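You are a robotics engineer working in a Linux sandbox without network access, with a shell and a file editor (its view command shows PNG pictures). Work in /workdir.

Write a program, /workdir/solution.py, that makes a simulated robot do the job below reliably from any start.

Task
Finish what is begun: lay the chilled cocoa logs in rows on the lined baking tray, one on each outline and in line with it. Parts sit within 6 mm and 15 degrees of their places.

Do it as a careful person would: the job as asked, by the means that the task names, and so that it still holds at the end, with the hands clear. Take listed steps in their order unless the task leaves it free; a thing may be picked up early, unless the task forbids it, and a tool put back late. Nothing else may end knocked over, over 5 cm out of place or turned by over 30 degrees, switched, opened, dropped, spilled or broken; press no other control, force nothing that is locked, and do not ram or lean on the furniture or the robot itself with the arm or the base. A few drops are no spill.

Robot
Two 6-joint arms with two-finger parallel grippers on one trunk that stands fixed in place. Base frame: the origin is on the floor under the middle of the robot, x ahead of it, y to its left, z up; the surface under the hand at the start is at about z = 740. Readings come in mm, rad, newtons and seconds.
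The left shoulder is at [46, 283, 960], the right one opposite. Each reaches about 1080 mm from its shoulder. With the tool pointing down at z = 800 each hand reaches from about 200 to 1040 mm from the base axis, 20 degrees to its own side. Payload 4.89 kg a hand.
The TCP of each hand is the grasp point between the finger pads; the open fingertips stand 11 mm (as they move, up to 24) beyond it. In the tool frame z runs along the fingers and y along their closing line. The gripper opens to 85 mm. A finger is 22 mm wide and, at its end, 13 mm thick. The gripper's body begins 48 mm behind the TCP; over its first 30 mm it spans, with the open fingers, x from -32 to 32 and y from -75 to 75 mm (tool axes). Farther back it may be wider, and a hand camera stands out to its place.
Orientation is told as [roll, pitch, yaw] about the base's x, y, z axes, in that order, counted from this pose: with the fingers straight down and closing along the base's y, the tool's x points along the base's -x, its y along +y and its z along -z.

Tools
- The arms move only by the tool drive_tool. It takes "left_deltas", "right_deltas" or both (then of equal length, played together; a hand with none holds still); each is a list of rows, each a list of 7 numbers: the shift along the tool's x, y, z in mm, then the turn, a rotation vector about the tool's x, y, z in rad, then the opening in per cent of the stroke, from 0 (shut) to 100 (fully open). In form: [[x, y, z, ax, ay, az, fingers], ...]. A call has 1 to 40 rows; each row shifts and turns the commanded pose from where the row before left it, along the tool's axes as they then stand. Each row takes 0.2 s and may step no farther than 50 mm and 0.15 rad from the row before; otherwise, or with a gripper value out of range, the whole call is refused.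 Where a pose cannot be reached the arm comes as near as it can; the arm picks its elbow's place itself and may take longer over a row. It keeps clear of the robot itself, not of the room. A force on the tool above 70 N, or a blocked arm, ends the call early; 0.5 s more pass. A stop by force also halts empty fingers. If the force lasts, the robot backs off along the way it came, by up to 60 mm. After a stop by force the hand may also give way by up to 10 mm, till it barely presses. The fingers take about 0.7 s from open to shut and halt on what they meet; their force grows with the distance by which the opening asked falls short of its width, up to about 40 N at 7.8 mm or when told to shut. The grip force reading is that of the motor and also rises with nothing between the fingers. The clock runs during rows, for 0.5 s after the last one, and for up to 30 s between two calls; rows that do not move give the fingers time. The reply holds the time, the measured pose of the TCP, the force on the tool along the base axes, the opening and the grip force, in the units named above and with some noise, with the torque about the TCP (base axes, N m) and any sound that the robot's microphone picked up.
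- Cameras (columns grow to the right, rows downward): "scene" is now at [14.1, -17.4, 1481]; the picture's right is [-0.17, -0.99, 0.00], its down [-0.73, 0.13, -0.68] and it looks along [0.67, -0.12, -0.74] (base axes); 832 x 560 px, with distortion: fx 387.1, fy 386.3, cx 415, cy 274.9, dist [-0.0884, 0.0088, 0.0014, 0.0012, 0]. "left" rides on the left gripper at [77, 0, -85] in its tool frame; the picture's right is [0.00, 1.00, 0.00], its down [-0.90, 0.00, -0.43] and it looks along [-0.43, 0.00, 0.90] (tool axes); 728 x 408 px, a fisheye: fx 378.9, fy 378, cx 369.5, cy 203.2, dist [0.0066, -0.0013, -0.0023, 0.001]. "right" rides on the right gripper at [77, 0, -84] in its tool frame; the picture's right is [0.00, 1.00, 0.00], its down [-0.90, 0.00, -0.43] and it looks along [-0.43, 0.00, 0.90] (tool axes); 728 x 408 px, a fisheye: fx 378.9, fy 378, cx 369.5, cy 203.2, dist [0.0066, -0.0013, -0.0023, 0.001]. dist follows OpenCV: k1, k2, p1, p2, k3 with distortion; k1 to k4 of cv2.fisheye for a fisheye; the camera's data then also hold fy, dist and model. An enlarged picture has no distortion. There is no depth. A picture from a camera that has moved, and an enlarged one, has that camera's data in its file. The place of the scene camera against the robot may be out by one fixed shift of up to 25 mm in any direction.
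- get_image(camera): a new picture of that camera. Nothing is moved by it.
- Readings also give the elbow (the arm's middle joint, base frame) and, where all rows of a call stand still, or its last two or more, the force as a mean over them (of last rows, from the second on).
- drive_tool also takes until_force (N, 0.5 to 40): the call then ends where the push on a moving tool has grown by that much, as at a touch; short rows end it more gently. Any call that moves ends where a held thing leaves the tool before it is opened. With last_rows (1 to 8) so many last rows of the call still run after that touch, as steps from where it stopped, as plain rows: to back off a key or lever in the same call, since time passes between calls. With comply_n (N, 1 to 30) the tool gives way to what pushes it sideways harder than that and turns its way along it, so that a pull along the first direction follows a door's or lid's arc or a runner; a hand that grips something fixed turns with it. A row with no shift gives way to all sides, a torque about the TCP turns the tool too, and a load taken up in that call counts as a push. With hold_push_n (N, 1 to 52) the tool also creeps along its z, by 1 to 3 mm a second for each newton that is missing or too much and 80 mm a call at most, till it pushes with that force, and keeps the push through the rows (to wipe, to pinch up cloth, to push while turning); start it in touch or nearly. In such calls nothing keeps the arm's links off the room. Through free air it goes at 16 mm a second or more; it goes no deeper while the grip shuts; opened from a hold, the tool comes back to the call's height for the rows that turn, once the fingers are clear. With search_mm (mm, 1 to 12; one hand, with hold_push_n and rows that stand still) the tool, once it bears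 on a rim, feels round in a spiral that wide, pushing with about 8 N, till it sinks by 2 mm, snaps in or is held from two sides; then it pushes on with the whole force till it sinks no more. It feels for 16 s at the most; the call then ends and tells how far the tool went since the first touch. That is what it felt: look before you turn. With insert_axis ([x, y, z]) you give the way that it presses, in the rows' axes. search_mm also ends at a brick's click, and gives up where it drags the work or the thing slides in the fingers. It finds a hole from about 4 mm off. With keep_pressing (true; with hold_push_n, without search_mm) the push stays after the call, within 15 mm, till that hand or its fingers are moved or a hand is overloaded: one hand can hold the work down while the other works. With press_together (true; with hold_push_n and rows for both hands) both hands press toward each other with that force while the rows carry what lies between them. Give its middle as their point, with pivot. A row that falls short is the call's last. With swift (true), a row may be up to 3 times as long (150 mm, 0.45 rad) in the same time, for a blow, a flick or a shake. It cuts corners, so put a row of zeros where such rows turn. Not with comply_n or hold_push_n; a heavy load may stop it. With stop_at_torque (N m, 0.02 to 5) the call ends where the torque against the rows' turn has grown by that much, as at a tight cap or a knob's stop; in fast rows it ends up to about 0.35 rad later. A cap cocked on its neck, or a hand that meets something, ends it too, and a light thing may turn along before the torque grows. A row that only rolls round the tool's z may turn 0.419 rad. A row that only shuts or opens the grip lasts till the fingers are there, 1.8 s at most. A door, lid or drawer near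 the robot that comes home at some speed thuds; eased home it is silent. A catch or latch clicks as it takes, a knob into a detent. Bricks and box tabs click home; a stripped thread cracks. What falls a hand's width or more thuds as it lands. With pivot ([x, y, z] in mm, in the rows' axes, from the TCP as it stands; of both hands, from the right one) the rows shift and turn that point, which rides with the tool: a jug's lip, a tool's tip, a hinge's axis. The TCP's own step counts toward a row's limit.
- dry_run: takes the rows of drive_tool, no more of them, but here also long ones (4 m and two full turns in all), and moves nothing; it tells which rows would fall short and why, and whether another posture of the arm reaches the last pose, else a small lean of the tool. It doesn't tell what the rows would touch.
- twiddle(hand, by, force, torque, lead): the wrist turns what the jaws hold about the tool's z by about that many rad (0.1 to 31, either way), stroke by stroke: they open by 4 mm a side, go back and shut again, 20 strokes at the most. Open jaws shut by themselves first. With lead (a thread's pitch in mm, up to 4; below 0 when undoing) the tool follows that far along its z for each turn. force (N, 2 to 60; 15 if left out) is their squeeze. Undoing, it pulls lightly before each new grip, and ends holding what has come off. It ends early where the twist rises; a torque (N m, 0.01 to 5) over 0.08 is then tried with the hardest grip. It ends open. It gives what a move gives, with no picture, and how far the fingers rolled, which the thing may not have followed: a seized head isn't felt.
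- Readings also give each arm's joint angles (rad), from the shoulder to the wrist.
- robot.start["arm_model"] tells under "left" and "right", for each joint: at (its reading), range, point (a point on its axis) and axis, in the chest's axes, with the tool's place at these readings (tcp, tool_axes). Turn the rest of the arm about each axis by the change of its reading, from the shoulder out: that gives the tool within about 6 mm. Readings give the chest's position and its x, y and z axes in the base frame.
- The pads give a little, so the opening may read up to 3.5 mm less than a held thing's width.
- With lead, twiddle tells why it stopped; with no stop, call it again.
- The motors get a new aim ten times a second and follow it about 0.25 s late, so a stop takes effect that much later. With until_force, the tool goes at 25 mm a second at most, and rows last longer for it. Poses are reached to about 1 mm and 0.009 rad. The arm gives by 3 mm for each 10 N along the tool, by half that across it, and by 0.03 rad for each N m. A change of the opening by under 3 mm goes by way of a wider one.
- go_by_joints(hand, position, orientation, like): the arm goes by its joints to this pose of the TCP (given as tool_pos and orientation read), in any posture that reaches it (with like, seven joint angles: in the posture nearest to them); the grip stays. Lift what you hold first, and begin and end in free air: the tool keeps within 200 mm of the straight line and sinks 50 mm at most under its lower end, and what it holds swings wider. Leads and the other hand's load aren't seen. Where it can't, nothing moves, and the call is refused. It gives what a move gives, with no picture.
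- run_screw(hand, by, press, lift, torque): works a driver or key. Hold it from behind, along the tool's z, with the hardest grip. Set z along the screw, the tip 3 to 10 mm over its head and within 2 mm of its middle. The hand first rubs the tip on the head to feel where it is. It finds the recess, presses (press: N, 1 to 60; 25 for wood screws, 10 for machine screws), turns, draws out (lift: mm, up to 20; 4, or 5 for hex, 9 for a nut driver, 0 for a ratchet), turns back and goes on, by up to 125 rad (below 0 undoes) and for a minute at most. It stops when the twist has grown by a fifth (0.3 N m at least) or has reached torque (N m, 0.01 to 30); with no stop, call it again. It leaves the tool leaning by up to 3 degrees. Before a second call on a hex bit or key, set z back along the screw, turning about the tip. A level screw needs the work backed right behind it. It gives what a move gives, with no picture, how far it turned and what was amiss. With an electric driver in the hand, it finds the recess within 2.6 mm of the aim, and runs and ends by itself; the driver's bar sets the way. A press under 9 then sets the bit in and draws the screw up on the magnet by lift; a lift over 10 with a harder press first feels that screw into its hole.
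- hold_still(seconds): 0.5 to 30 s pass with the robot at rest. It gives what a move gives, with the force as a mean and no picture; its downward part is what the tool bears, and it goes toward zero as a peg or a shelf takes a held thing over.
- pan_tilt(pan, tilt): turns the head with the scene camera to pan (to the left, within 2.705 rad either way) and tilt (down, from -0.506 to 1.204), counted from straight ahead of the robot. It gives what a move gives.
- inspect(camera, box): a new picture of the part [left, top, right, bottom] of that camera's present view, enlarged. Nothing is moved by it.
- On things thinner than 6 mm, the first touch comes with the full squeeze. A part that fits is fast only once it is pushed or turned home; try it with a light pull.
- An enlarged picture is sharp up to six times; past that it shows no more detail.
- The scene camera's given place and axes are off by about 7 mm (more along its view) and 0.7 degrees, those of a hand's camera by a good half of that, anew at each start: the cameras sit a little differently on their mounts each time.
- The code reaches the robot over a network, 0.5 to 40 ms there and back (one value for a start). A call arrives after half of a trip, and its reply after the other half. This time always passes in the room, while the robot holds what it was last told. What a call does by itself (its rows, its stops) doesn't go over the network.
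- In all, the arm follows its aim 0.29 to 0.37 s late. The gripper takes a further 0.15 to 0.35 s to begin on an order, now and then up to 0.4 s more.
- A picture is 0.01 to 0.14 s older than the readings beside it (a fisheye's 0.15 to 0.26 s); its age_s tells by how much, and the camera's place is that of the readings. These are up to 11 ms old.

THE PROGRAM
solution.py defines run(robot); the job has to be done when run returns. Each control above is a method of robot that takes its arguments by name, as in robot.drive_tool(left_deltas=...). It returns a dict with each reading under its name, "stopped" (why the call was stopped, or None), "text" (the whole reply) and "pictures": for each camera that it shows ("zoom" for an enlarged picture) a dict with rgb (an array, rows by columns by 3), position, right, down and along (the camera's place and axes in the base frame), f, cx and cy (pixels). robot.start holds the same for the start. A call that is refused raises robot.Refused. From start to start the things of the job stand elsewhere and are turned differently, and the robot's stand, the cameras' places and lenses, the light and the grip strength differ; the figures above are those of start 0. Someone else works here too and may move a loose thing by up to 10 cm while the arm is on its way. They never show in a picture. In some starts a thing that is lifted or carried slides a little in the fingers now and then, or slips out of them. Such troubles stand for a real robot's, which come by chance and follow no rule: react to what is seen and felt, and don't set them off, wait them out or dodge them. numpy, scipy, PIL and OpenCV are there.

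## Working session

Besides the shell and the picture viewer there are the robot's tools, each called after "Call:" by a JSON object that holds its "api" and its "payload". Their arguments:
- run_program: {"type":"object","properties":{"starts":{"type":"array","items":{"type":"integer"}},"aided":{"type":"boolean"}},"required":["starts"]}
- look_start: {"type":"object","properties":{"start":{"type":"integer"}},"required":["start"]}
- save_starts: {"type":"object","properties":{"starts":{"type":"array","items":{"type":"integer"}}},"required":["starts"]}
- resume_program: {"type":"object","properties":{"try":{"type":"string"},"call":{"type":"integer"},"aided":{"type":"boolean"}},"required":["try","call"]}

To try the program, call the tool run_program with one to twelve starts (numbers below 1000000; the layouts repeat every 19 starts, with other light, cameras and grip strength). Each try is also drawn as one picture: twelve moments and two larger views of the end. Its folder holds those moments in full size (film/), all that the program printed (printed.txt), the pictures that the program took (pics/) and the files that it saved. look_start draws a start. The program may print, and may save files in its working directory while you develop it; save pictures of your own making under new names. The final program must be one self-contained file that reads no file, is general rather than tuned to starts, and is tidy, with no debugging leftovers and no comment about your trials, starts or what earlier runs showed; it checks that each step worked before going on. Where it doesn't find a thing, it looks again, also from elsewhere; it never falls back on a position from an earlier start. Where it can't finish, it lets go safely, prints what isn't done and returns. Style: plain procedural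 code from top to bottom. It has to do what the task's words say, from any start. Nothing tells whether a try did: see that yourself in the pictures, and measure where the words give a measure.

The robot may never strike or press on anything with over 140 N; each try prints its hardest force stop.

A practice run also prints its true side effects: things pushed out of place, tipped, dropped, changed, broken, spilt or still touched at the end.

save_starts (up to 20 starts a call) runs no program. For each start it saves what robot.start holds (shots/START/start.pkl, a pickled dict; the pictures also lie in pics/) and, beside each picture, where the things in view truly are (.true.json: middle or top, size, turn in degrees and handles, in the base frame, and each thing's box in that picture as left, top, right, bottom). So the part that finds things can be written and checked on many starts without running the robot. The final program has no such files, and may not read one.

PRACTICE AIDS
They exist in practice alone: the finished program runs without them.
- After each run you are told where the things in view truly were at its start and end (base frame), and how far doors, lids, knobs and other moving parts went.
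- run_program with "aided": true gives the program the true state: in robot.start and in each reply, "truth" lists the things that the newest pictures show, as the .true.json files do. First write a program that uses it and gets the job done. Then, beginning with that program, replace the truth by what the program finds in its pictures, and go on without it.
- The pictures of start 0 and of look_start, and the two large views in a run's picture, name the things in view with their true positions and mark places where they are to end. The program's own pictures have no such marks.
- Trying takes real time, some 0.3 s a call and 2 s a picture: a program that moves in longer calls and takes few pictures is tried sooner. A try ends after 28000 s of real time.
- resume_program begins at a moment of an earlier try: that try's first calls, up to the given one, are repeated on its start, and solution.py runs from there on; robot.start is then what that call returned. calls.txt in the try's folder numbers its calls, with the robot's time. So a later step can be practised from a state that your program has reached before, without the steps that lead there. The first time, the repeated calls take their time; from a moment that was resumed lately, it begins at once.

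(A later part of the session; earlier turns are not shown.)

```bash
cd /workdir; cat p4_main.py dev.py
```

```text
# ---------------------------------------------------------------- what is known of the table

def level(job, points):
    """The height of the ground that a log would lie on at these points."""
    in_sheet = job.sheet is not None and depth_in(job.sheet, SHEET.half, points) > 0
    return job.table + FLOOR * (in_sheet | (depth_in(job.tray, TRAY.half, points) > 0))


def on_map(layer, points):
    cells = np.round((points - MAP[0, 0]) / MAP_STEP).astype(int)
    return layer[np.clip(cells[..., 1], 0, len(MAP) - 1), np.clip(cells[..., 0], 0, len(MAP[0]) - 1)]


def heights(job, points, margin, logs):
    """The top of whatever stands within the margin of each point."""
    top = on_map(job.tall, points)
    for pose, kind in ((job.tray, TRAY), (job.sheet, SHEET)):
        if pose is not None:
            depth = depth_in(pose, kind.half, points)
            wall = FLOOR + (kind.rim - FLOOR) * np.clip((kind.wall + margin - depth) / (kind.wall - 5), 0, 1)
            top = np.maximum(top, np.where(depth > -margin, wall, 0))
    top = top + job.table
    for log in logs:
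        x, y = np.moveaxis(np.abs(to_local(log.pose, points)), -1, 0)
        near = np.hypot(np.maximum(x - 10, 0), np.maximum(y - 2, 0)) < 6 + margin
        top = np.where(near, np.maximum(top, level(job, log.pose[:2]) + 2 * LOG[2]), top)
    return top


def hand_points(inner, outer):
    """The hand's underside as [ahead, sideways, above the fingertips], the fingers sweeping between two openings."""
    half = [[x, y, 0] for x in (-11, -4, 4, 11) for y in np.linspace(inner / 2, outer / 2 + 13, 5)]
    half += [[x, outer / 2 + y, z] for x in (-13, 0, 13) for y, z in ((18, 18), (35, 34))]
    half += [[-15, 75, 50], [15, 75, 50], [-40, 30, 70], [40, 30, 70], [-100, 22, 85], [-60, 22, 85], [62, 25, 100]]
    return np.vstack([half, np.array(half) * [1, -1, 1]])


def lowest_tips(job, poses, hand, margin, logs):
    """For each flat pose of the hand, how low it may go."""
    points = hand @ hand_axes(job.arm, at_height(poses[:, :2], job.table), poses[:, 2]).transpose(0, 2, 1)
    near = [log for log in logs if np.linalg.norm(poses[:, :2] - log.pose[:2], axis=1).min() < 70]
    return (heights(job, poses[:, None, :2] + points[..., :2], margin, near) - points[..., 2]).max(1)


def leaning(job, points):
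    """By what angle the hand leans when it hovers over these points."""
    return np.linalg.norm(lean(job.arm, at_height(points, job.table + HOVER)), axis=-1)


def slot_pose(job, slot):
    return np.array([*to_base(job.tray, SLOTS[slot]), job.tray[2] + np.pi / 2])


def seat(job, log):
    """The outline on which this log lies well, or None."""
    off = np.linalg.norm(SLOTS - to_local(job.tray, log.pose[:2]), axis=1)
    askew = abs(axis_angle(log.pose[2] - job.tray[2] - np.pi / 2))
    limit = SEATED if log.sharp else ALLOWED
    return int(off.argmin()) if off.min() < limit[0] and askew < limit[1] else None


def open_slots(job):
    """The outlines still to be filled, row by row as the instruction card has them."""
    filled = {seat(job, log) for log in job.logs}
    return [slot for slot in range(len(SLOTS)) if slot not in filled]


def loose_logs(job):
    return [log for log in job.logs if seat(job, log) is None]


def travel(job, point, height, yaw, rest=0):
    """Bring the hand to this height over a point, passing over everything. Tells whether it got there."""
    arm = job.arm
    path = np.linspace([*arm.place[:2], arm.yaw], [*point, yaw], 60)
    clear = lowest_tips(job, path, hand_points(0, max(arm.width, opening(arm))), 10, []).max() + 18
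    z = job.table + height
    high = max(clear, z, arm.place[2])
    stops = [(at_height(arm.place[:2], high), arm.yaw)] if high > arm.place[2] + 2 else []
    stops += [(at_height(point, high), yaw)] if high > z + 2 else []
    return drive(arm, stops + [(at_height(point, z), yaw)], step=35.0 if arm.holding else 45.0, rest=rest)


# ---------------------------------------------------------------- looking

def take_picture(job):
    """A sharp picture of the middle of the hand camera's view; the arm has to be at rest."""
    arm = job.arm
    rows, cols = arm.robot.start["pictures"][arm.hand]["rgb"].shape[:2]
    box = [(cols - rows) // 2, 0, (cols + rows) // 2, rows]
    pic = arm.robot.inspect(camera=arm.hand, box=box)["pictures"]["zoom"]
    return remounted(dict(pic, tool=(*tool_pose(arm), opening(arm), arm.holding)), job.mount)


def aim_camera(job, point, height, yaw):
    """Hold the hand upright at this height, with the point in the camera's view clear of the fingers."""
    if not job.arm.holding:
        job.arm.width = STROKE
    place = at_height(point + heading(yaw) * (CAMERA_BACK - 0.27 * (height + CAMERA_UP)), job.table + height)
    travel(job, upright_point(job.arm, place), height, yaw, rest=2)


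def view(job, point, height, yaw):
    aim_camera(job, point, height, yaw)
    return take_picture(job)


def square_yaw(job, point):
    """The yaw along one of the tray's sides that is easiest for the wrist."""
    middle = middle_yaw(job.arm, point)
    return middle + axis_angle(2 * (job.tray[2] - middle)) / 2


def note_table(job, pic):
    """Add a picture to the map of the table top and its edge. Gives the part that was seen well."""
    bright, _, blue, seen = flatten(pic, MAP, job.table)
    slant = np.linalg.norm(MAP - pic["position"][:2], axis=-1) / (pic["position"][2] - job.table)
    fresh = seen & (slant < np.where(job.known, 0.8, 1.5))
    job.blue[fresh] = (np.abs(blue - job.tint[1]) < 0.17)[fresh]
    job.known |= fresh
    _, labels, stats, _ = cv2.connectedComponentsWithStats(opened(job.blue, 3))
    area = stats[:, cv2.CC_STAT_AREA] * (np.arange(len(stats)) > 0)
    if area.max() == 0:
        raise Trouble("the table top was not recognised")
    job.top = (area >= 0.25 * area.max())[labels]
    hull = cv2.fillConvexPoly(np.zeros(job.top.shape, np.uint8), cv2.convexHull(cv2.findNonZero(job.top.astype(np.uint8))), 1)
    job.inside = (cv2.distanceTransform(hull, cv2.DIST_L2, 3) - cv2.distanceTransform(1 - hull, cv2.DIST_L2, 3)) * MAP_STEP
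    return cv2.erode((seen & (slant < 0.8)).astype(np.uint8), disc(21)) > 0


def note_tall_things(job):
    """Whatever else is large and on the table, like the instruction card, counts as a steep hill."""
    other = job.known & ~job.top & (job.inside > 0) & (depth_in(job.tray, TRAY.half, MAP) < -10)
    if job.sheet is not None:
        other &= depth_in(job.sheet, SHEET.half, MAP) < -10
    depth = cv2.distanceTransform(opened(other, 25) | (job.inside <= 0) | ~job.known, cv2.DIST_L2, 3) * MAP_STEP
    job.tall = np.minimum(2.5 * depth, 300) * opened(other, 25)


def on_table(job, point):
    """Whether there is table or tray around this point, and not the card, the wall or the floor."""
    ring = point + 28 * heading(np.linspace(0, 2 * np.pi, 16, endpoint=False)).T
    return (on_map(job.top, ring) | (level(job, ring) > job.table)).mean() > 0.3 and on_map(job.tall, point) < 30


def note_logs(job, pic):
    """Bring the list of logs up to date with a picture."""
    eye = pic["position"]
    above = eye[2] - job.table

    def slant(pose):
        z = level(job, pose[:2]) + LOG[2]
        points, normals = silhouette(pic, pose, z)
        whole = sight(pic, at_height(points + 2 * normals, z))[1].all()
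        return np.linalg.norm(pose[:2] - eye[:2]) / above if whole else np.inf

    centre = unproject(pic, np.array([[pic["cx"], pic["cy"] - 0.16 * pic["f"]]]), job.table)[0]
    found = [SimpleNamespace(pose=pose, sharp=slant(pose) < 0.62)
             for pose in find_logs(pic, centre, 0.85 * above, job.tint, lambda point: level(job, point))
             if slant(pose) < 0.95 and on_table(job, pose[:2])]
    kept = []
    for old in job.logs:
        gaps = [np.linalg.norm(new.pose[:2] - old.pose[:2]) for new in found]
        if gaps and min(gaps) < 13:
            k = int(np.argmin(gaps))
            if old.sharp and not found[k].sharp and gaps[k] < 4:
                found[k] = old
        elif slant(old.pose) > 0.7:
            kept.append(old)
    job.logs = kept + found


def search_tray(job, pic, centre):
    """Find the liner anywhere near this point in a picture. Gives its pose and level, or None."""
    z = job.table + FLOOR
    for angles in (job.tray[2] + np.radians(np.arange(-12, 13, 1.5)), job.tray[2] + np.radians(np.arange(-90, 90, 1.5))):
        pose, found_z, share = fit_liner(pic, search_liner(pic, centre, z, job.tint, angles), z, job.z_spread)
        if share > 0.45:
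            return pose, found_z
    return None


def move_tray(job, pose):
    """Give the tray a new pose; the logs on it go along."""
    for log in job.logs:
        if depth_in(job.tray, TRAY.half, log.pose[:2]) > 0:
            log.pose = np.array([*to_base(pose, to_local(job.tray, log.pose[:2])), log.pose[2] + pose[2] - job.tray[2]])
    job.tray = pose


def follow_tray(job, pic):
    """Measure the tray in a picture taken over it. Tells whether it is still there; if not, looks for it."""
    pose, _, share = fit_liner(pic, job.tray, job.table + FLOOR)
    if share > 0.35 and np.linalg.norm(pose[:2] - job.tray[:2]) < 5:
        move_tray(job, pose)
        return True
    for height, extra in ((0.7 * SURVEY, 0), (SURVEY, np.pi / 2), (SURVEY, -np.pi / 2)):
        pic = view(job, job.tray[:2], height, square_yaw(job, job.tray[:2]) + extra)
        found = search_tray(job, pic, job.tray[:2])
        if found:
            move_tray(job, found[0])
            note_table(job, pic)
            note_tall_things(job)
            note_logs(job, pic)
            return False
    raise Trouble("the baking tray is not where it was")


def look_here(job):
    """Take a picture from where the hand is. Tells whether both trays still stand where they stood."""
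    pic = take_picture(job)
    here = job.arm.place[:2]
    if depth_in(job.tray, TRAY.half, here) > 0:
        if not follow_tray(job, pic):
            return False
    elif job.sheet is not None and depth_in(job.sheet, SHEET.half, here) > -50 and not job.arm.holding:
        pose, share = fit_sheet([pic], job.sheet, job.table + SHEET.rim - 1.5)
        if share < 0.3:
            survey(job)
            return False
        job.sheet = pose
    note_logs(job, pic)
    return True


def next_viewpoint(job, searched):
    """The point of the table around which the most is still to be looked at, or None."""
    wanted = ~searched & np.where(job.known, (job.inside > 0) & (job.tall == 0), job.inside > -200)
    gain = cv2.blur(wanted.astype(np.float32), (int(320 / MAP_STEP),) * 2, borderType=cv2.BORDER_CONSTANT)
    gain *= (job.inside > 70) & (np.linalg.norm(MAP - job.arm.base[:2], axis=-1) < ARM + 50)
    return MAP[np.unravel_index(gain.argmax(), gain.shape)] if gain.max() > 0.02 else None


def survey(job, extra_yaw=0.0):
    """Look over the table, from the tray outward, until a log is known for every open outline."""
    job.logs = [log for log in job.logs if seat(job, log) is not None]
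    job.sheet, point = None, job.tray[:2]
    searched, pics = np.zeros_like(job.known), []
    while point is not None and len(pics) < 10:
        pic = view(job, point, SURVEY, square_yaw(job, point) + extra_yaw)
        if not pics and not follow_tray(job, pic):
            continue
        pics.append(pic)
        searched |= note_table(job, pic) | (np.linalg.norm(MAP - point, axis=-1) < 100)
        had_sheet = job.sheet is not None
        if not had_sheet:
            job.sheet = search_sheet(job.top, job.known & (depth_in(job.tray, TRAY.half, MAP) < -8))
        if job.sheet is not None:
            pose, share = fit_sheet(pics, job.sheet, job.table + SHEET.rim - 1.5)
            job.sheet = pose if share > 0.5 else None
        note_tall_things(job)
        for each in pics if job.sheet is not None and not had_sheet else [pic]:
            note_logs(job, each)
        if len(job.logs) >= len(SLOTS) and job.sheet is not None:
            return
        point = next_viewpoint(job, searched)


# ---------------------------------------------------------------- getting ready

def find_tray_from_head(robot, pic=None):
    """The rough pose of the baking tray, from this scene picture or from new ones."""
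    tray = None if pic is None else rough_tray(pic)
    for pan in (0.0, -0.5, 0.5):
        if tray is None:
            robot.pan_tilt(pan=pan, tilt=0.9)
            tray = rough_tray(robot.get_image(camera="scene")["pictures"]["scene"])
    if tray is None:
        raise Trouble("the baking tray was not found")
    return tray


def calibration_views(job):
    """Three pictures of the liner, with the hand turned differently in each. None if one doesn't show it."""
    yaw = square_yaw(job, job.tray[:2])
    views = []
    for height, extra, shift in ((300, 0, 0), (186, -np.pi / 2, -40), (186, np.pi / 2, -40)):
        pic = view(job, job.tray[:2] + heading(yaw + extra) * shift, height, yaw + extra)
        if views:
            pose, z, share = fit_liner(pic, *views[0][1:], job.z_spread)
            found = (pose, z) if share > 0.55 else search_tray(job, pic, job.tray[:2])
        else:
            job.tint = table_tint(pic, job.tray[:2], job.table)
            found = search_tray(job, pic, job.tray[:2])
        if found is None:
            return None
        views.append((pic, *found))
        if len(views) == 1:
            job.tray = found[0]
    return views


def feel_liner(job):
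    """The true level of the liner, by touching it with the fingertips on a free outline."""
    arm = job.arm
    spots = to_base(job.tray, SLOTS[[8, 9, 10, 11, 12, 15, 16, 17, 18, 19, 22, 23, 24, 25, 26]])
    room = [min([np.linalg.norm(log.pose[:2] - spot) for log in job.logs], default=99) for spot in spots]
    if max(room) < 34:
        return None
    spot = spots[int(np.argmax(room))]
    arm.width = 2 * LOG[1]
    travel(job, spot, CARRY, yaws_along(arm, spot, job.tray[2] + np.pi / 2)[0])
    touched = lower(arm, job.table + FLOOR - 15)
    z = measured(arm)[2]
    rise(arm, job.table + CARRY)
    return z if touched else None


def close_views(job):
    """Pictures of different parts of the liner from the working height."""
    yaw = square_yaw(job, job.tray[:2])
    views = []
    for point, extra in (((-70, 30), np.pi / 2), ((70, -30), np.pi / 2), ((0, -30), -np.pi / 2)):
        pic = view(job, to_base(job.tray, point), HOVER, yaw + extra)
        pose, z, share = fit_liner(pic, job.tray, job.table + FLOOR)
        if share > 0.4:
            views.append((pic, pose, z))
    return views


def calibrate(job):
    """Measure how the hand camera really sits, where the tray is and how high the table is."""
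    for _ in range(3):
        views = calibration_views(job)
        if views:
            mount, tray, z, error = fit_mount(views, job.table + FLOOR, 5)
            if error < 0.3 and np.linalg.norm(mount[:3]) < 22:
                break
        else:
            park(job.arm)
            job.tray = find_tray_from_head(job.arm.robot)
< truncated lines 332-403 >
...""
    arm, point = job.arm, log.pose[:2]
    if leaning(job, point) > 0.1:
        aim_camera(job, point, 0.6 * SURVEY, yaws_along(arm, point, middle_yaw(arm, point) + np.pi / 2)[0])
    else:
        grip = reachable_grip(job, log)
        yaw = grip.yaw if grip else middle_yaw(arm, point)
        arm.width = 60.0
        travel(job, point + heading(yaw) * 10, HOVER, yaw, rest=2)
    if not look_here(job):
        return None
    near = [new for new in loose_logs(job) if new is not log and np.linalg.norm(new.pose[:2] - point) < 20]
    return min(near, key=lambda new: np.linalg.norm(new.pose[:2] - point), default=None)


def pick_up(job, log):
    """Grip a log and lift it. Gives the grip, or None."""
    arm = job.arm
    grip = reachable_grip(job, log)
    if grip is None:
        return None
    above = at_height(grip.point, grip.ground + 29)
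    arm.width = grip.width + 2 * grip.play
    if travel(job, grip.point, CARRY, grip.yaw) and drive(arm, [(above, grip.yaw)], step=15):
        settle_on(arm, above)
        touched = lower(arm, grip.ground + grip.tip)
        tip = measured(arm)[2] - grip.ground
        if tip < max(grip.tip, HIGHEST_GRIP) + 1:
            grip.tip = max(grip.tip, tip + 0.7) if touched else grip.tip
            settle_on(arm, at_height(grip.point, grip.ground + grip.tip))
            grip.tip = measured(arm)[2] - grip.ground
            if squeeze(arm, grip.width):
                rise(arm, job.table + CARRY)
                arm.holding = has_log(arm)
            else:
                set_fingers(arm, grip.width + 2 * grip.play)
    if arm.holding:
        job.logs = [other for other in job.logs if other is not log]
        grip.firm &= grip.tip < 6 and abs(opening(arm) - 2 * LOG[1]) < 1.8
        return grip
    job.troubles += [(log.pose[:2], grip.yaw + extra) for extra in (-np.pi, 0, np.pi)]
    look_from_above(job)
    return None


def look_from_above(job):
    """Lift the empty hand and see what lies under it."""
    rise(job.arm, job.table + HOVER, rest=2)
    look_here(job)


def free_spot(job):
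    """The nearest place on the supply tray or the table with room all round it."""
    points = grid(job.arm.place[:2], (300, 300), 10.0).reshape(-1, 2)
    room = np.minimum(on_map(job.inside, points) - 15, -depth_in(job.tray, TRAY.half, points))
    if job.sheet is not None:
        depth = depth_in(job.sheet, SHEET.half, points)
        room = np.minimum(room, np.maximum(-depth, depth - SHEET.wall))
    for log in job.logs:
        room = np.minimum(room, np.linalg.norm(points - log.pose[:2], axis=1) - LOG[0])
    for angle in np.arange(0, 2 * np.pi, np.pi / 4):
        room[on_map(job.tall, points + 80 * heading(angle)) > 0] = 0
    room[~on_map(job.known, points) | (leaning(job, points) > 0.001)] = 0
    return points[np.argmax(20 * np.minimum(room, 42) - np.linalg.norm(points - job.arm.place[:2], axis=1))]


def set_down(job, grip, point, yaw):
    """Lower the held log until it touches, and let go. Tells whether the hand is empty afterwards."""
    arm = job.arm
    point = point + heading(yaw) * grip.shift
    z = level(job, point) + grip.tip
    above = at_height(point, z + 22)
    if travel(job, point, CARRY, yaw) and drive(arm, [(above, yaw)], step=15):
        settle_on(arm, above)
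        lower(arm, z - 6)
        place = measured(arm)
        if has_log(arm) and place[2] < z + 10:
            settle_on(arm, at_height(point, place[2]))
            let_go(arm)
            return True
    if not has_log(arm):
        arm.holding = False
        return True
    rise(arm, job.table + CARRY)
    return False


def put_aside(job, grip):
    """Lay the held log in the open, where it can be gripped anew."""
    arm = job.arm
    for _ in range(3):
        spot = free_spot(job)
        middle = middle_yaw(arm, spot)
        if set_down(job, grip, spot, np.clip(arm.yaw, middle - 2.7, middle + 2.7)):
            return
        job.logs.append(SimpleNamespace(pose=np.array([*spot, 0.0]), sharp=False))
    raise Trouble("there was no free place to put a log down")


def lay_on_outline(job, grip):
    """Carry the held log to the next open outline, see that it is free, and lay it there.

    Tells whether the hand is empty afterwards.
    """
    arm = job.arm
    for _ in range(4):
        slot = min(open_slots(job), default=None)
        if slot is None:
            return False
        target = slot_pose(job, slot)
        yaw = next((yaw for yaw in yaws_along(arm, target[:2], target[2])
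                    if reachable(arm, at_height(target[:2], job.table + FLOOR), yaw)), None)
        if yaw is None:
            return False
        arrived = travel(job, target[:2] + heading(yaw) * 32, CARRY, yaw, rest=2)
        steady = arrived and has_log(arm) and look_here(job)
        if not has_log(arm):
            arm.holding = False
            return True
        if steady and slot == min(open_slots(job), default=None):
            target = slot_pose(job, slot)
            if any(np.linalg.norm(log.pose[:2] - target[:2]) < 27 for log in job.logs):
                return False
            return set_down(job, grip, target[:2], yaw + axis_angle(target[2] - yaw))
    return False


# ---------------------------------------------------------------- the job

def fill_tray(job):
    survey(job)
    searches = 0
    for _ in range(60):
        slots = open_slots(job)
        if not slots:
            pic = view(job, job.tray[:2], 0.7 * SURVEY, square_yaw(job, job.tray[:2]))
            if follow_tray(job, pic):
                note_logs(job, pic)
                if not open_slots(job):
                    return
            continue
        log = choose_log(job, slots[0])
        if log is None:
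            if searches == 3:
                raise Trouble("no more logs were found that could be picked up")
            survey(job, (0.0, np.pi / 2, -np.pi / 2)[searches])
            searches += 1
            continue
        seen = look_closely(job, log)
        grip = seen and pick_up(job, seen)
        if grip is None:
            job.failures.append(log.pose[:2])
            continue
        if not (grip.firm and lay_on_outline(job, grip)):
            put_aside(job, grip)
        look_from_above(job)
        if len(open_slots(job)) < len(slots):
            searches = 0
    raise Trouble("too many attempts went wrong")


def withdraw(job):
    """Leave the hand empty and well above the table."""
    arm = job.arm
    if arm.holding and has_log(arm):
        lower(arm, job.table - 2)
        let_go(arm)
    rise(arm, job.table + SURVEY)


def run(robot):
    job = None
    try:
        tray = find_tray_from_head(robot, robot.start["pictures"]["scene"])
        hand, idle = ("left", "right") if tray[1] > 300 else ("right", "left")
        park(new_arm(robot, idle))
        blank = np.zeros(MAP.shape[:2], bool)
        job = SimpleNamespace(arm=new_arm(robot, hand), mount=np.zeros(6), tint=None, table=TABLE_GUESS, z_spread=10.0,
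                              tray=tray, sheet=None, logs=[], troubles=[], failures=[],
                              known=blank.copy(), blue=blank.copy(), top=blank, inside=blank * 0.0, tall=blank * 0.0)
        calibrate(job)
        fill_tray(job)
        print("Done: every outline has its log.")
    except (Trouble, robot.Refused) as reason:
        print(f"Not done: {reason}.")
        if job is not None:
            print("Outlines without a log (row, place):", [(slot // 7 + 1, slot % 7 + 1) for slot in open_slots(job)])
    if job is not None:
        withdraw(job)


# ---- development tracing (not in the final file)
import pickle as _pk, time as _time, functools as _ft, traceback as _tb
np.set_printoptions(precision=1, suppress=True, linewidth=200)
_F = {}
def _log(*a):
    print(*a, file=_F['f'], flush=True)
def _wrap(name, after):
    fn = globals()[name]
    def w(*a, **k):
        r = fn(*a, **k)
        after(r, *a, **k)
        return r
    globals()[name] = w
def _t(arm): return f"[{arm.reading['t']:.0f}s]"
def _pic(r, job):
    _F['job'] = job; _F['n'] = _F.get('n', 0) + 1
    _F.setdefault('pics', []).append({k: v for k, v in r.items() if k != 'rgb'})
_wrap('take_picture', _pic)
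def _drive(r, arm, goals, **k):
    st = arm.reading['stopped']
    if not r and not (k.get('until_force') and st and "row's line" in st):
        _log(_t(arm), '  !! drive short', st, 'goal', np.array(goals[-1][0]) if goals else None, 'at', measured(arm), 'w', opening(arm))
_wrap('drive', _drive)
_wrap('calibrate', lambda r, job: _log(_t(job.arm), 'calibrated', job.mount[:3], np.degrees(job.mount[3:]).round(2).tolist(), job.tray[:2], np.degrees(job.tray[2]).round(2), 'table', round(job.table, 2)))
_wrap('survey', lambda r, job, *a: _log(_t(job.arm), 'survey pic', _F['n'], 'logs', len(job.logs), 'open', len(open_slots(job)), 'sheet', None if job.sheet is None else to_local(job.tray, job.sheet[:2]), [tuple(to_local(job.tray, l.pose[:2]).round().astype(int).tolist()) for l in loose_logs(job)]))
def _g(g): return None if g is None else f"cost {g.cost:.1f} shift {g.shift} w {g.width:.0f} play {g.play} tip {g.tip:.1f} firm {g.firm} yaw {g.yaw:.2f}"
_wrap('pick_up', lambda r, job, log: _log(_t(job.arm), 'pick', to_local(job.tray, log.pose[:2]), 'pic', _F['n'], _g(r) if r else f"None (planned {_F['grip']})", 'held', opening(job.arm), job.arm.reading[job.arm.hand + '_finger_force']))
def _rg(r, job, log): _F['grip'] = _g(r)
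_wrap('reachable_grip', _rg)
_wrap('look_closely', lambda r, job, log: r is None and _log(_t(job.arm), 'look', to_local(job.tray, log.pose[:2]), 'nothing loose; pic', _F['n']))
_wrap('lower', lambda r, arm, z: r and not arm.holding and _log(_t(arm), '  touch (empty) above goal by', round(measured(arm)[2] - z, 1)))
_wrap('reachable', lambda r, arm, p, yaw: r or _log('  unreachable', p, round(yaw, 2)))
_wrap('put_aside', lambda r, job, g: _log(_t(job.arm), '  put aside at', to_local(job.tray, job.arm.place[:2])))
_wrap('follow_tray', lambda r, job, pic: r or _log(_t(job.arm), '  !! tray relocated', job.tray))
def _fl(r, pic, pose, z, *a):
    if r[2] < 0.5: _log('  low liner share', round(r[2], 2), 'pic', _F['n'])
_wrap('fit_liner', _fl)
def _fs(r, pics, pose, z):
    if r[1] < 0.55 or np.linalg.norm(r[0][:2] - pose[:2]) > 2.5: _log('  sheet share', round(r[1], 2), 'moved', r[0][:2] - pose[:2], 'pic', _F['n'])
_wrap('fit_sheet', _fs)
def _off(job, l):
    p = to_local(job.tray, l.pose[:2]); k = np.linalg.norm(SLOTS - p, axis=1).argmin()
    return int(k), p - SLOTS[k], np.degrees(axis_angle(l.pose[2] - job.tray[2] - np.pi / 2))
def _above(r, job):
    l = min(job.logs, key=lambda l: np.linalg.norm(l.pose[:2] - job.arm.place[:2])); k, e, a = _off(job, l)
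    _log(_t(job.arm), f'    -> slot {k} off {e} {a:.1f}deg' if np.abs(e).max() < 30 else '    -> seen', 'pic', _F['n'], 'logs', len(job.logs), 'open', len(open_slots(job)))
_wrap('look_from_above', _above)
_run = run
def run(robot):
    _F.clear(); _F['f'] = open('log.txt', 'w'); t0 = _time.time()
    try:
        _run(robot)
    except Exception:
        _log(_tb.format_exc()); raise
    finally:
        job = _F.get('job')
        if job:
            o = [_off(job, l) for l in job.logs]
            _log('END', _t(job.arm), 'open', open_slots(job), 'logs', len(job.logs), 'worst', round(max(np.linalg.norm(e) for _, e, _ in o), 1), round(max(abs(a) for *_, a in o), 1), 'real', round(_time.time() - t0), 'pics', _F['n'])
            st = {k: v for k, v in vars(job).items() if k != 'arm'}
            for k in ('tall', 'inside'): st[k] = st[k].astype(np.float16)
            _pk.dump((st, _F['pics']), open('state.pkl', 'wb'))
```

```bash
cd /workdir; sed -n 328,408p p4_main.py; ls; ls runs
```

```text
                break
        else:
            park(job.arm)
            job.tray = find_tray_from_head(job.arm.robot)
    else:
        raise Trouble("the outlines on the liner could not be measured")
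    job.mount, job.tray, job.table, job.z_spread = mount, tray, z - FLOOR, 0.5
    views = [(remounted(pic, mount), tray, z) for pic, _, _ in views]
    note_table(job, views[0][0])
    note_logs(job, views[0][0])
    views += close_views(job)
    felt = feel_liner(job)
    mount, tray, z, _ = fit_mount(views, *((z, 5) if felt is None else (felt, 0.01)))
    job.mount, job.table = job.mount + mount, z - FLOOR
    move_tray(job, tray)
    laid = [slot for slot in range(len(SLOTS)) if slot not in open_slots(job)]
    if laid and np.mean(laid) > len(SLOTS) / 2:     # count the rows from the end that was begun
        job.tray[2] += np.pi


# ---------------------------------------------------------------- picking up and laying down

def plan_grip(job, log):
    """The best way to grip a log from above, or None.

    A firm grip lies low and upright across the log. Any other one only serves to bring the log into the open.
    """
    ground = level(job, log.pose[:2])
    tilt = lean(job.arm, at_height(log.pose[:2], ground))[:2]
    others = [other for other in job.logs if other is not log]
    troubles = [yaw for point, yaw in job.troubles if np.linalg.norm(point - log.pose[:2]) < 15]
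    best = None
    for skew in np.radians(np.arange(-80, 91, 10)):
        across = abs(skew) < np.radians(25) and np.linalg.norm(tilt) < 0.06
        width = 2 * np.linalg.norm(LOG[:2] * [np.sin(skew), np.cos(skew)], 1.5)
        limit = 8 if abs(skew) < np.radians(35) else min(9.5 - 8 * np.cos(skew), 6)
        choices = [(yaw, shift) for yaw in yaws_along(job.arm, log.pose[:2], log.pose[2] + skew)
                   for shift in range(-8, 9, 2) if abs(shift) <= limit]
        poses = np.array([[*(log.pose[:2] + heading(yaw) * shift), yaw] for yaw, shift in choices])
        for play, margin, tightness in ((5, 4, 0), (4, 2.5, 1), (3, 1.5, 2.5), (2.2, 0.7, 6)):
            tips = lowest_tips(job, poses, hand_points(width, width + 2 * play), margin, others) - ground
            for (yaw, shift), pose, tip in zip(choices, poses, tips):
                tip = max(tip + 0.8, 2.0)
                roll, pitch = tilt @ turn(yaw)
                hold = tip + abs(roll) * width / 2 + pitch * shift      # where the higher pad's edge meets the log
                firm = across and hold < 5
                cost = (tightness + (shift / 7) ** 2 + 3 * np.sin(2 * skew) ** 2 + 0.1 * abs(yaw - job.arm.yaw)
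                        + (0 if firm else 4) + max(hold - 4, 0) * (width / 28) ** 2
                        + sum(8 for tried in troubles if abs(yaw - tried) < 0.4))
                if hold <= HIGHEST_GRIP and (best is None or cost < best.cost):
                    best = SimpleNamespace(cost=cost, point=pose[:2], yaw=yaw, shift=shift, width=width, play=play,
                                           tip=tip, ground=ground, firm=firm)
    return best


def reachable_grip(job, log):
    for _ in range(6):
        grip = plan_grip(job, log)
        if grip is None or reachable(job.arm, at_height(grip.point, grip.ground + grip.tip), grip.yaw):
            return grip
        job.troubles.append((log.pose[:2], grip.yaw))
    return None


def choose_log(job, slot):
    """Logs astray on the baking tray go first, then those that are easy to grip and near."""
    def rank(log):
        distance = np.linalg.norm(log.pose[:2] - slot_pose(job, slot)[:2])
        failures = sum(np.linalg.norm(point - log.pose[:2]) < 15 for point in job.failures)
        return 1000 * failures + distance + 700 * (depth_in(job.tray, TRAY.half, log.pose[:2]) < 0)
    logs = [log for log in loose_logs(job) if rank(log) < 5000]
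    return min(logs, key=rank, default=None)


def look_closely(job, log):
    """Look at a log from close by. Gives it as it is seen now, or None."""
    arm, point = job.arm, log.pose[:2]
    if leaning(job, point) > 0.1:
        aim_camera(job, point, 0.6 * SURVEY, yaws_along(arm, point, middle_yaw(arm, point) + np.pi / 2)[0])
    else:
        grip = reachable_grip(job, log)
base.py
build.sh
cal.pkl
cal2.pkl
dev.py
ld.py
mont.py
p1_head.py
p2_vision.py
p3_motion.py
p4_main.py
pics
probe.py
runs
shots
show.py
solution.py
start0
summ.sh
t1.py
t2.py
t3.py
t4.py
t5.py
t6.py
t7.py
t8.py
t9.py
vis.py
vis2.py
002_start10
003_start10
004_start0
004_start10
005_start0
005_start10
005_start12
005_start13
005_start14
005_start16
005_start17
005_start18
005_start5
005_start6
005_start7
005_start8
006_start14
007_start14
008_start19
008_start24
008_start25
008_start29
008_start32
008_start36
009_start10
010_start38
010_start43
010_start44
010_start45
010_start46
010_start48
010_start54
010_start56
```

```bash
cd /workdir; cat probe.py; ls runs/009_start10; cut -c1-260 runs/009_start10/printed.txt | head -80; cat ld.py show.py summ.sh; ls runs/009_start10/*
```

```text
def run(robot):
    f=open('log.txt','w')
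    R=new_arm(robot,'right'); L=new_arm(robot,'left')
    park(L)
    drive(R,[([450,-250,950],0.0)])
    def test(arm,p,yaw,lean,dirn,show=False):
        rv=np.array([np.sin(dirn),-np.cos(dirn),0])*lean
        ax=Rotation.from_rotvec(rv).as_matrix()@tool_axes(yaw)
        rows=[];place,axes=arm.place,arm.axes
        seq=[(arm.place,tool_axes(yaw*0.5)),(arm.place,tool_axes(yaw))]
        for z in (830,766):
            seq.append((np.array([*p,z-20])-20*ax[:,2],ax))
        for q,a in seq:
            rows.append([*(axes.T@(q-place)).tolist(),*Rotation.from_matrix(axes.T@a).as_rotvec().tolist(),35.0]); place,axes=q,a
        t=robot.dry_run(**{arm.hand+'_deltas':rows})['text']
        if show: print(arm.hand,p,yaw,lean,t,file=f,flush=True)
        return 'would fall short' not in t
    for p in [(211,-348),(271,-387),(328,-366),(214,69),(983,-191)]:
        test(R,p,0.0,0,0,True)
    for p in [(211,-348),(271,-387),(328,-366)]:
        d=np.arctan2(-420-p[1],60-p[0])
        for off in (-40,0,40):
            for lean in (10,20,30,40):
                print('R',p,'off',off,'lean',lean,''.join('+' if test(R,p,y,np.radians(lean),d+np.radians(off)) else '.' for y in (-2.4,-1.6,-0.8,0,0.8,1.6)),file=f,flush=True)
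    for lean in (5,10,15,20,30):
        print('far lean',lean,[r for r in range(900,1060,20) if test(R,(60+r*np.cos(.25),-420+r*np.sin(.25)),0.0,np.radians(lean),.25)][-1:],file=f,flush=True)
    for pk in ([609,-500,1100],[500,-750,1100]):
        drive(R,[([450,-250,1100],0.0),(pk,0.0)])
        drive(L,[([420,100,1100],0.0),([420,0,950],0.0)])
        for p in [(211,-348),(271,-387),(328,-366),(214,69),(211,-200),(400,-400)]:
            print('L',pk,p,''.join('+' if test(L,p,y,0,0) else '.' for y in (-3.2,-2.4,-1.6,-0.8,0,0.8,1.6)),file=f,flush=True)
        test(L,(211,-348),-1.0,0,0,True)
        park(L)
calls.txt
film
film.png
log.txt
pics
printed.txt
solution.py
import pickle, glob, numpy as np, cv2, sys, os, json
from types import SimpleNamespace
def load_code():
    g={}
    exec(''.join(open(f'/workdir/{f}').read() for f in ['p1_head.py','p2_vision.py','p3_motion.py','p4_main.py']), g)
    return SimpleNamespace(**g), g
def load_run(d):
    st,pics=pickle.load(open(f'{d}/state.pkl','rb'))
    files=sorted(glob.glob(f'{d}/pics/*_zoom.png'),key=lambda f:int(os.path.basename(f).split('_')[0]))
    for p,f in zip(pics,files):
        p['rgb']=np.ascontiguousarray(cv2.imread(f)[...,::-1]); p['file']=f
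    return st,pics,files
import sys; sys.path.insert(0,'/workdir')
from ld import *; from mont import mont
S,g=load_code()
# usage: show.py cols cell run:k,k,k ...
ims=[]
for a in sys.argv[3:]:
  d,ks=a.split(':'); st,pics,files=load_run('/workdir/runs/'+d); job=SimpleNamespace(**st)
  for k in map(int,ks.split(',')):
    p=pics[k-1]; eye=p['position']; above=eye[2]-job.table
    c=S.unproject(p,np.array([[p['cx'],p['cy']-.16*p['f']]]),job.table)[0]
    im=p['rgb'].copy()
    for l in S.find_logs(p,c,0.85*above,job.tint,lambda q:S.level(job,q)):
        z=S.level(job,l[:2])+7.5
        pts,_=S.silhouette(p,l,z); px=S.project(p,S.at_height(pts,z))
        cv2.polylines(im,[np.int32(px*8)],True,(0,255,0),1,cv2.LINE_AA,3)
    for u,v in S.project(p,S.at_height(S.to_base(job.tray,S.LINES),job.table+3.8)): cv2.circle(im,(int(u*8),int(v*8)),8,(0,255,255),-1,cv2.LINE_AA,3)
    cv2.putText(im,f'{d[-3:]}:{k}',(5,590),0,1,(255,255,0),2)
    ims.append(im[:600])
mont(ims,int(sys.argv[1]),'/tmp/a.png',int(sys.argv[2]))
# unusual lines of dev logs
for d in "$@"; do echo "== $d"; awk '
/calibrated|touch \(empty\) above goal by 1[0-9]/ {next}
/pick .* firm True/ && !/None/ {next}
/-> seen|put aside|sheet share/ {next}
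/-> slot/ { s=$0; sub(/.*off \[/,"",s); gsub(/\]|deg/,"",s); split(s,a," "); if (a[1]*a[1]+a[2]*a[2]<6.3 && a[3]*a[3]<25) next }
{ sub(/sheet \[.*\] \[\(.*/,""); print substr($0,1,170)}' $d/log.txt | head -${N:-30}; done
runs/009_start10/calls.txt
runs/009_start10/film.png
runs/009_start10/log.txt
runs/009_start10/printed.txt
runs/009_start10/solution.py

runs/009_start10/film:
00_0s.png
01_0s.png
02_5s.png
03_5s.png
04_12s.png
05_12s.png
06_20s.png
07_20s.png
08_27s.png
09_27s.png
10_27s.png
11_27s.png

runs/009_start10/pics:
000_left.json
000_left.png
000_right.json
000_right.png
000_scene.json
000_scene.png
```

```bash
cd /workdir; cut -c1-220 runs/010_start48/log.txt | head -90
```

```text
  low liner share 0.21 pic 2
  low liner share 0.46 pic 3
[30s]   touch (empty) above goal by 10.1
[32s] calibrated [-0.3  2.5  7. ] [-0.39, 0.33, 0.08] [382.9  55.1] 270.0 table 740.2
  sheet share 0.77 moved [-3.5  2.2] pic 6
[56s] survey pic 7 logs 28 open 12 sheet [289.9   9.7] [(83, 240), (441, -112), (422, -56), (402, -173), (-15, -168), (482, 62), (372, 227), (315, 223), (314, 115), (243, 72), (210, 130), (147, 182)]
  unreachable [214.7  69.9 742.2] -1.26
  unreachable [214.7  69.9 742.2] 1.88
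[74s] pick [ -14.4 -166.5] pic 8 cost 4.0 shift 0 w 32 play 5 tip 1.5 firm False yaw 0.35 held 32.0 20.9
[84s]   put aside at [249.2 -75.6]
[86s]     -> seen pic 9 logs 28 open 12
[101s] pick [146.9 183.9] pic 10 cost 0.0 shift 0 w 16 play 5 tip 1.6 firm True yaw 1.34 held 15.8 21.2
[116s]     -> slot 16 off [-0.3 -0.1] 1.0deg pic 12 logs 28 open 11
[129s] pick [247.2 -76.4] pic 13 cost 0.0 shift 0 w 16 play 5 tip 1.9 firm True yaw -1.24 held 16.4 21.3
[143s]     -> slot 17 off [-0.4  0.4] -1.2deg pic 15 logs 28 open 10
[158s] pick [242.9  73.1] pic 16 cost 0.0 shift 0 w 16 play 5 tip 1.9 firm True yaw 1.04 held 16.1 21.7
[172s]     -> slot 18 off [-0.1  0.2] 1.0deg pic 18 logs 28 open 9
[187s]   !! drive short stopped in row 3 (right hand): the held thing left the tool; the commanded pose is now the measured one goal [ 514.4 -154.4  788.2] at [ 514.  -153.9  761.1] w 26.4
[189s]     -> seen pic 20 logs 28 open 9
[189s] pick [210.1 130.8] pic 20 None held 26.4 0.0
[204s] pick [ 82.5 239.5] pic 21 cost 0.4 shift 0 w 18 play 5 tip 2.1 firm True yaw -2.16 held 15.9 10.3
[221s]     -> slot 19 off [ 0.9 -2.9] 1.0deg pic 23 logs 28 open 8
[237s] pick [314.1 115.6] pic 24 cost 0.0 shift 0 w 16 play 5 tip 2.3 firm True yaw -0.18 held 15.7 21.3
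[251s]     -> slot 20 off [-0.2 -0.7] 1.0deg pic 26 logs 28 open 7
[270s]     -> seen pic 28 logs 28 open 7
[270s] pick [ 403.1 -172. ] pic 28 None held 41.8 0.0
[287s] pick [315.4 224.4] pic 29 cost 0.0 shift 0 w 16 play 5 tip 2.4 firm True yaw 0.35 held 15.9 21.8
[310s]   put aside at [ 62.  168.3]
[312s]     -> seen pic 34 logs 28 open 7
[328s] pick [ 62.1 166.7] pic 35 cost 0.0 shift 0 w 16 play 5 tip 2.3 firm True yaw -0.04 held 16.0 21.5
[350s]   put aside at [ 61.1 168.6]
[352s]     -> seen pic 40 logs 28 open 7
[367s] pick [ 61.6 166.9] pic 41 cost 0.0 shift 0 w 16 play 5 tip 2.2 firm True yaw -0.00 held 16.0 21.2
[386s]   put aside at [ 72.2 169.4]
[388s]     -> seen pic 46 logs 28 open 8
[403s] pick [ 73.2 -29.3] pic 47 cost 2.5 shift 0 w 16 play 3 tip 2.4 firm True yaw 0.02 held 16.2 21.4
[416s]     -> slot 19 off [-0.3  0.8] 1.0deg pic 49 logs 28 open 7
[431s] pick [ 72.5 166.8] pic 50 cost 0.0 shift 0 w 16 play 5 tip 2.3 firm True yaw -0.02 held 16.1 21.5
[446s]     -> slot 21 off [ 0.2 -0.6] -0.1deg pic 52 logs 28 open 6
[463s] pick [421.8 -55.3] pic 53 cost 4.4 shift 0 w 16 play 5 tip 4.4 firm False yaw 1.51 held 16.4 22.9
[471s]   put aside at [441.  -10.1]
[473s]     -> seen pic 54 logs 28 open 6
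[491s] pick [ 441.8 -111.4] pic 55 cost 5.3 shift 0 w 18 play 5 tip 6.2 firm False yaw -0.04 held 16.4 14.0
[500s]   put aside at [502.4  -7.2]
[502s]     -> seen pic 56 logs 28 open 6
[518s] pick [441.7 -12.2] pic 57 cost 0.0 shift 0 w 16 play 5 tip 1.2 firm True yaw 1.53 held 15.9 21.2
[534s]     -> slot 22 off [ 1.6 -0.7] -1.2deg pic 59 logs 28 open 5
[549s] pick [372.2 228.2] pic 60 cost 0.0 shift 0 w 16 play 5 tip 2.0 firm True yaw -0.76 held 16.0 21.4
[563s]     -> slot 23 off [ 1.  -0.4] -1.2deg pic 62 logs 28 open 4
[578s] pick [482.9  62. ] pic 63 cost 0.0 shift 0 w 16 play 5 tip 1.5 firm True yaw 0.88 held 16.2 20.9
[593s]     -> slot 24 off [ 0.8 -1. ] -1.2deg pic 65 logs 28 open 3
[608s] pick [502.2 -10.1] pic 66 cost 0.0 shift 0 w 16 play 5 tip 2.0 firm True yaw -0.06 held 16.0 21.3
[623s]     -> slot 25 off [0.1 0.5] 1.0deg pic 68 logs 28 open 2
[638s] pick [210.5 130.3] pic 69 cost 5.3 shift 0 w 16 play 5 tip 9.2 firm False yaw 0.83 held 13.3 7.0
[647s]   put aside at [241.  102.3]
[649s]     -> seen pic 70 logs 28 open 2
[663s] pick [239.1 100.9] pic 71 cost 0.0 shift 0 w 16 play 5 tip 2.7 firm True yaw 0.83 held 16.1 21.2
[678s]     -> slot 26 off [0.4 0.1] 1.0deg pic 73 logs 28 open 1
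[701s]   !! drive short stopped in row 4 (right hand): the held thing left the tool; the commanded pose is now the measured one goal [ 212.5 -346.5  788.2] at [ 210.6 -347.3  756.5] w 27.2
[703s]     -> seen pic 75 logs 28 open 1
[703s] pick [ 402.7 -172.4] pic 75 None held 24.1 0.0
[719s]     -> seen pic 77 logs 28 open 1
[719s] pick [ 408.6 -174.6] pic 77 None held 42.3 0.1
[740s]   !! drive short stopped in row 1 (right hand): the held thing left the tool; the commanded pose is now the measured one goal None at [ 210.8 -353.5  749.5] w 21.4
[747s]     -> seen pic 79 logs 29 open 1
[747s] pick [ 408.6 -173.9] pic 79 None held 41.3 0.1
[772s]     -> seen pic 81 logs 28 open 1
[772s] pick [ 418.  -183.5] pic 81 None held 34.0 0.1
[777s] look [ 418.  -183.5] nothing loose; pic 82
  sheet share 0.99 moved [-1.8  3.1] pic 83
[826s] survey pic 92 logs 27 open 1 sheet [290.2   9.2] []
  sheet share 0.96 moved [-4.  -3.1] pic 96
[868s] survey pic 99 logs 28 open 1 sheet [290.7   9.5] [(213, 506)]
[872s]   !! drive short stopped in row 12 (right hand): the force on the tool passed its limit at 78 N (the readings are from after the stop); the commanded pose is now the measured one goal [ 898.3 -155.1  826.2] at [ 8
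[872s] look [212.8 505.6] nothing loose; pic 100
[874s]   !! drive short stopped in row 6 (right hand): the force on the tool passed its limit at 80 N (the readings are from after the stop); the commanded pose is now the measured one goal [ 836.1 -273.1  826.2] at [ 85
[874s] look [336.5 459.9] nothing loose; pic 101
[879s]   !! drive short None goal [ 382.5   98.7 1076.2] at [ 374.9   90.4 1084. ] w 85.4
  sheet share 0.76 moved [ 6.3 -0. ] pic 102
[890s] survey pic 103 logs 28 open 1 sheet [291.1  10. ] [(746, -191)]
[896s] look [ 745.8 -191.1] nothing loose; pic 104
END [899s] open [27] logs 27 worst 1.7 3.1 real 1323 pics 104
```

```bash
cd /workdir; cut -c1-700 runs/009_start10/log.txt | head -80; python3 - <<'E'
import pickle,glob
s=pickle.load(open(glob.glob('/workdir/shots/10/start.pkl')[0],'rb'))
import numpy as np
np.set_printoptions(precision=3,suppress=True)
for k,v in s['arm_model']['right'].items(): print(k,np.array(v).round(3).tolist())
print({k:v for k,v in s.items() if k not in('pictures','arm_model','text')})
E
```

```text
right (211, -348) 0.0 0 right hand would fall short: row 3, 4 (row 3: the arm would meet the robot's body; short by 70.0 mm and 0.0 rad; no clear posture reaches the last pose from here; it does with the tool turned by [-0.192, 0.192, 0.0] rad about the base axes)
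right (271, -387) 0.0 0 right hand would fall short: row 3, 4 (row 3: the arm would meet the robot's body; short by 33.0 mm and 0.0 rad; another posture of the arm reaches the last pose)
right (328, -366) 0.0 0 right hand would fall short: row 4 (row 4: the arm would meet the robot's body; short by 39.0 mm and 0.0 rad; no clear posture reaches the last pose from here; it does with the tool turned by [-0.262, 0.0, 0.0] rad about the base axes)
right (214, 69) 0.0 0 every row is in reach
right (983, -191) 0.0 0 right hand would fall short: row 3, 4 (row 3: joint 3 at its end (1 is at the shoulder); short by 34.0 mm and 0.0 rad; no clear posture reaches the last pose from here; it does with the tool turned by [0.367, -0.367, 0.0] rad about the base axes)
R (211, -348) off -40 lean 10 ......
R (211, -348) off -40 lean 20 ......
R (211, -348) off -40 lean 30 ++++++
R (211, -348) off -40 lean 40 ++++++
R (211, -348) off 0 lean 10 ......
R (211, -348) off 0 lean 20 ......
R (211, -348) off 0 lean 30 ++++++
R (211, -348) off 0 lean 40 ++++++
R (211, -348) off 40 lean 10 ......
R (211, -348) off 40 lean 20 ......
R (211, -348) off 40 lean 30 ......
R (211, -348) off 40 lean 40 +.+++.
R (271, -387) off -40 lean 10 ......
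R (271, -387) off -40 lean 20 ++++++
R (271, -387) off -40 lean 30 ++++++
R (271, -387) off -40 lean 40 ++++++
R (271, -387) off 0 lean 10 ......
R (271, -387) off 0 lean 20 ++++++
R (271, -387) off 0 lean 30 ++++++
R (271, -387) off 0 lean 40 ++++++
R (271, -387) off 40 lean 10 ......
R (271, -387) off 40 lean 20 ++++++
R (271, -387) off 40 lean 30 ++++++
R (271, -387) off 40 lean 40 ++++++
R (328, -366) off -40 lean 10 ++++++
R (328, -366) off -40 lean 20 ++++++
R (328, -366) off -40 lean 30 ++++++
R (328, -366) off -40 lean 40 ++++++
R (328, -366) off 0 lean 10 ++++++
R (328, -366) off 0 lean 20 ++++++
R (328, -366) off 0 lean 30 ++++++
R (328, -366) off 0 lean 40 ++++++
R (328, -366) off 40 lean 10 ++++++
R (328, -366) off 40 lean 20 ++++++
R (328, -366) off 40 lean 30 ++++++
R (328, -366) off 40 lean 40 ++++++
far lean 5 [940]
far lean 10 [960]
far lean 15 [980]
far lean 20 [1000]
far lean 30 [1040]
L [609, -500, 1100] (211, -348) .......
L [609, -500, 1100] (271, -387) .......
L [609, -500, 1100] (328, -366) +++++++
L [609, -500, 1100] (214, 69) ++.+++.
L [609, -500, 1100] (211, -200) .......
L [609, -500, 1100] (400, -400) +++++++
left (211, -348) -1.0 0 left hand would fall short: row 3, 4 (row 3: the arm would meet the other arm; short by 89.0 mm and 0.0 rad; no clear posture reaches the last pose from here)
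L [500, -750, 1100] (211, -348) .......
L [500, -750, 1100] (271, -387) .......
L [500, -750, 1100] (328, -366) .......
L [500, -750, 1100] (214, 69) ++.+++.
L [500, -750, 1100] (211, -200) +...+..
L [500, -750, 1100] (400, -400) +++++++
left (211, -348) -1.0 0 left hand would fall short: row 3, 4 (row 3: the arm would meet the other arm; short by 138.0 mm and 0.0 rad; no clear posture reaches the last pose from here)
at [0.208, 0.097, 0.0, 1.831, 1.928, 1.571, 0.208]
range [[-2.967, 2.967], [-1.658, 1.955], [0.0, 0.0], [0.035, 2.862], [-1.152, 4.765], [-2.967, 2.967], [-3.054, 3.054]]
point [[60.0, -420.0, 0.0], [31.4, -285.0, 0.0], [31.4, -285.0, 0.0], [98.8, -404.6, 423.0], [458.1, -328.6, 285.8], [431.8, -204.4, 285.8], [529.6, -183.7, 185.8]]
axis [[0.0, 0.0, 1.0], [-0.207, 0.978, 0.0], [0.0, 0.0, 0.0], [-0.207, 0.978, 0.0], [0.207, -0.978, 0.0], [-0.978, -0.207, 0.0], [0.0, 0.0, -1.0]]Traceback (most recent call last):
  File "<stdin>", line 5, in <module>
numpy._core._exceptions._UFuncOutputCastingError: Cannot cast ufunc 'multiply' output from dtype('float64') to dtype('bool') with casting rule 'same_kind'
```

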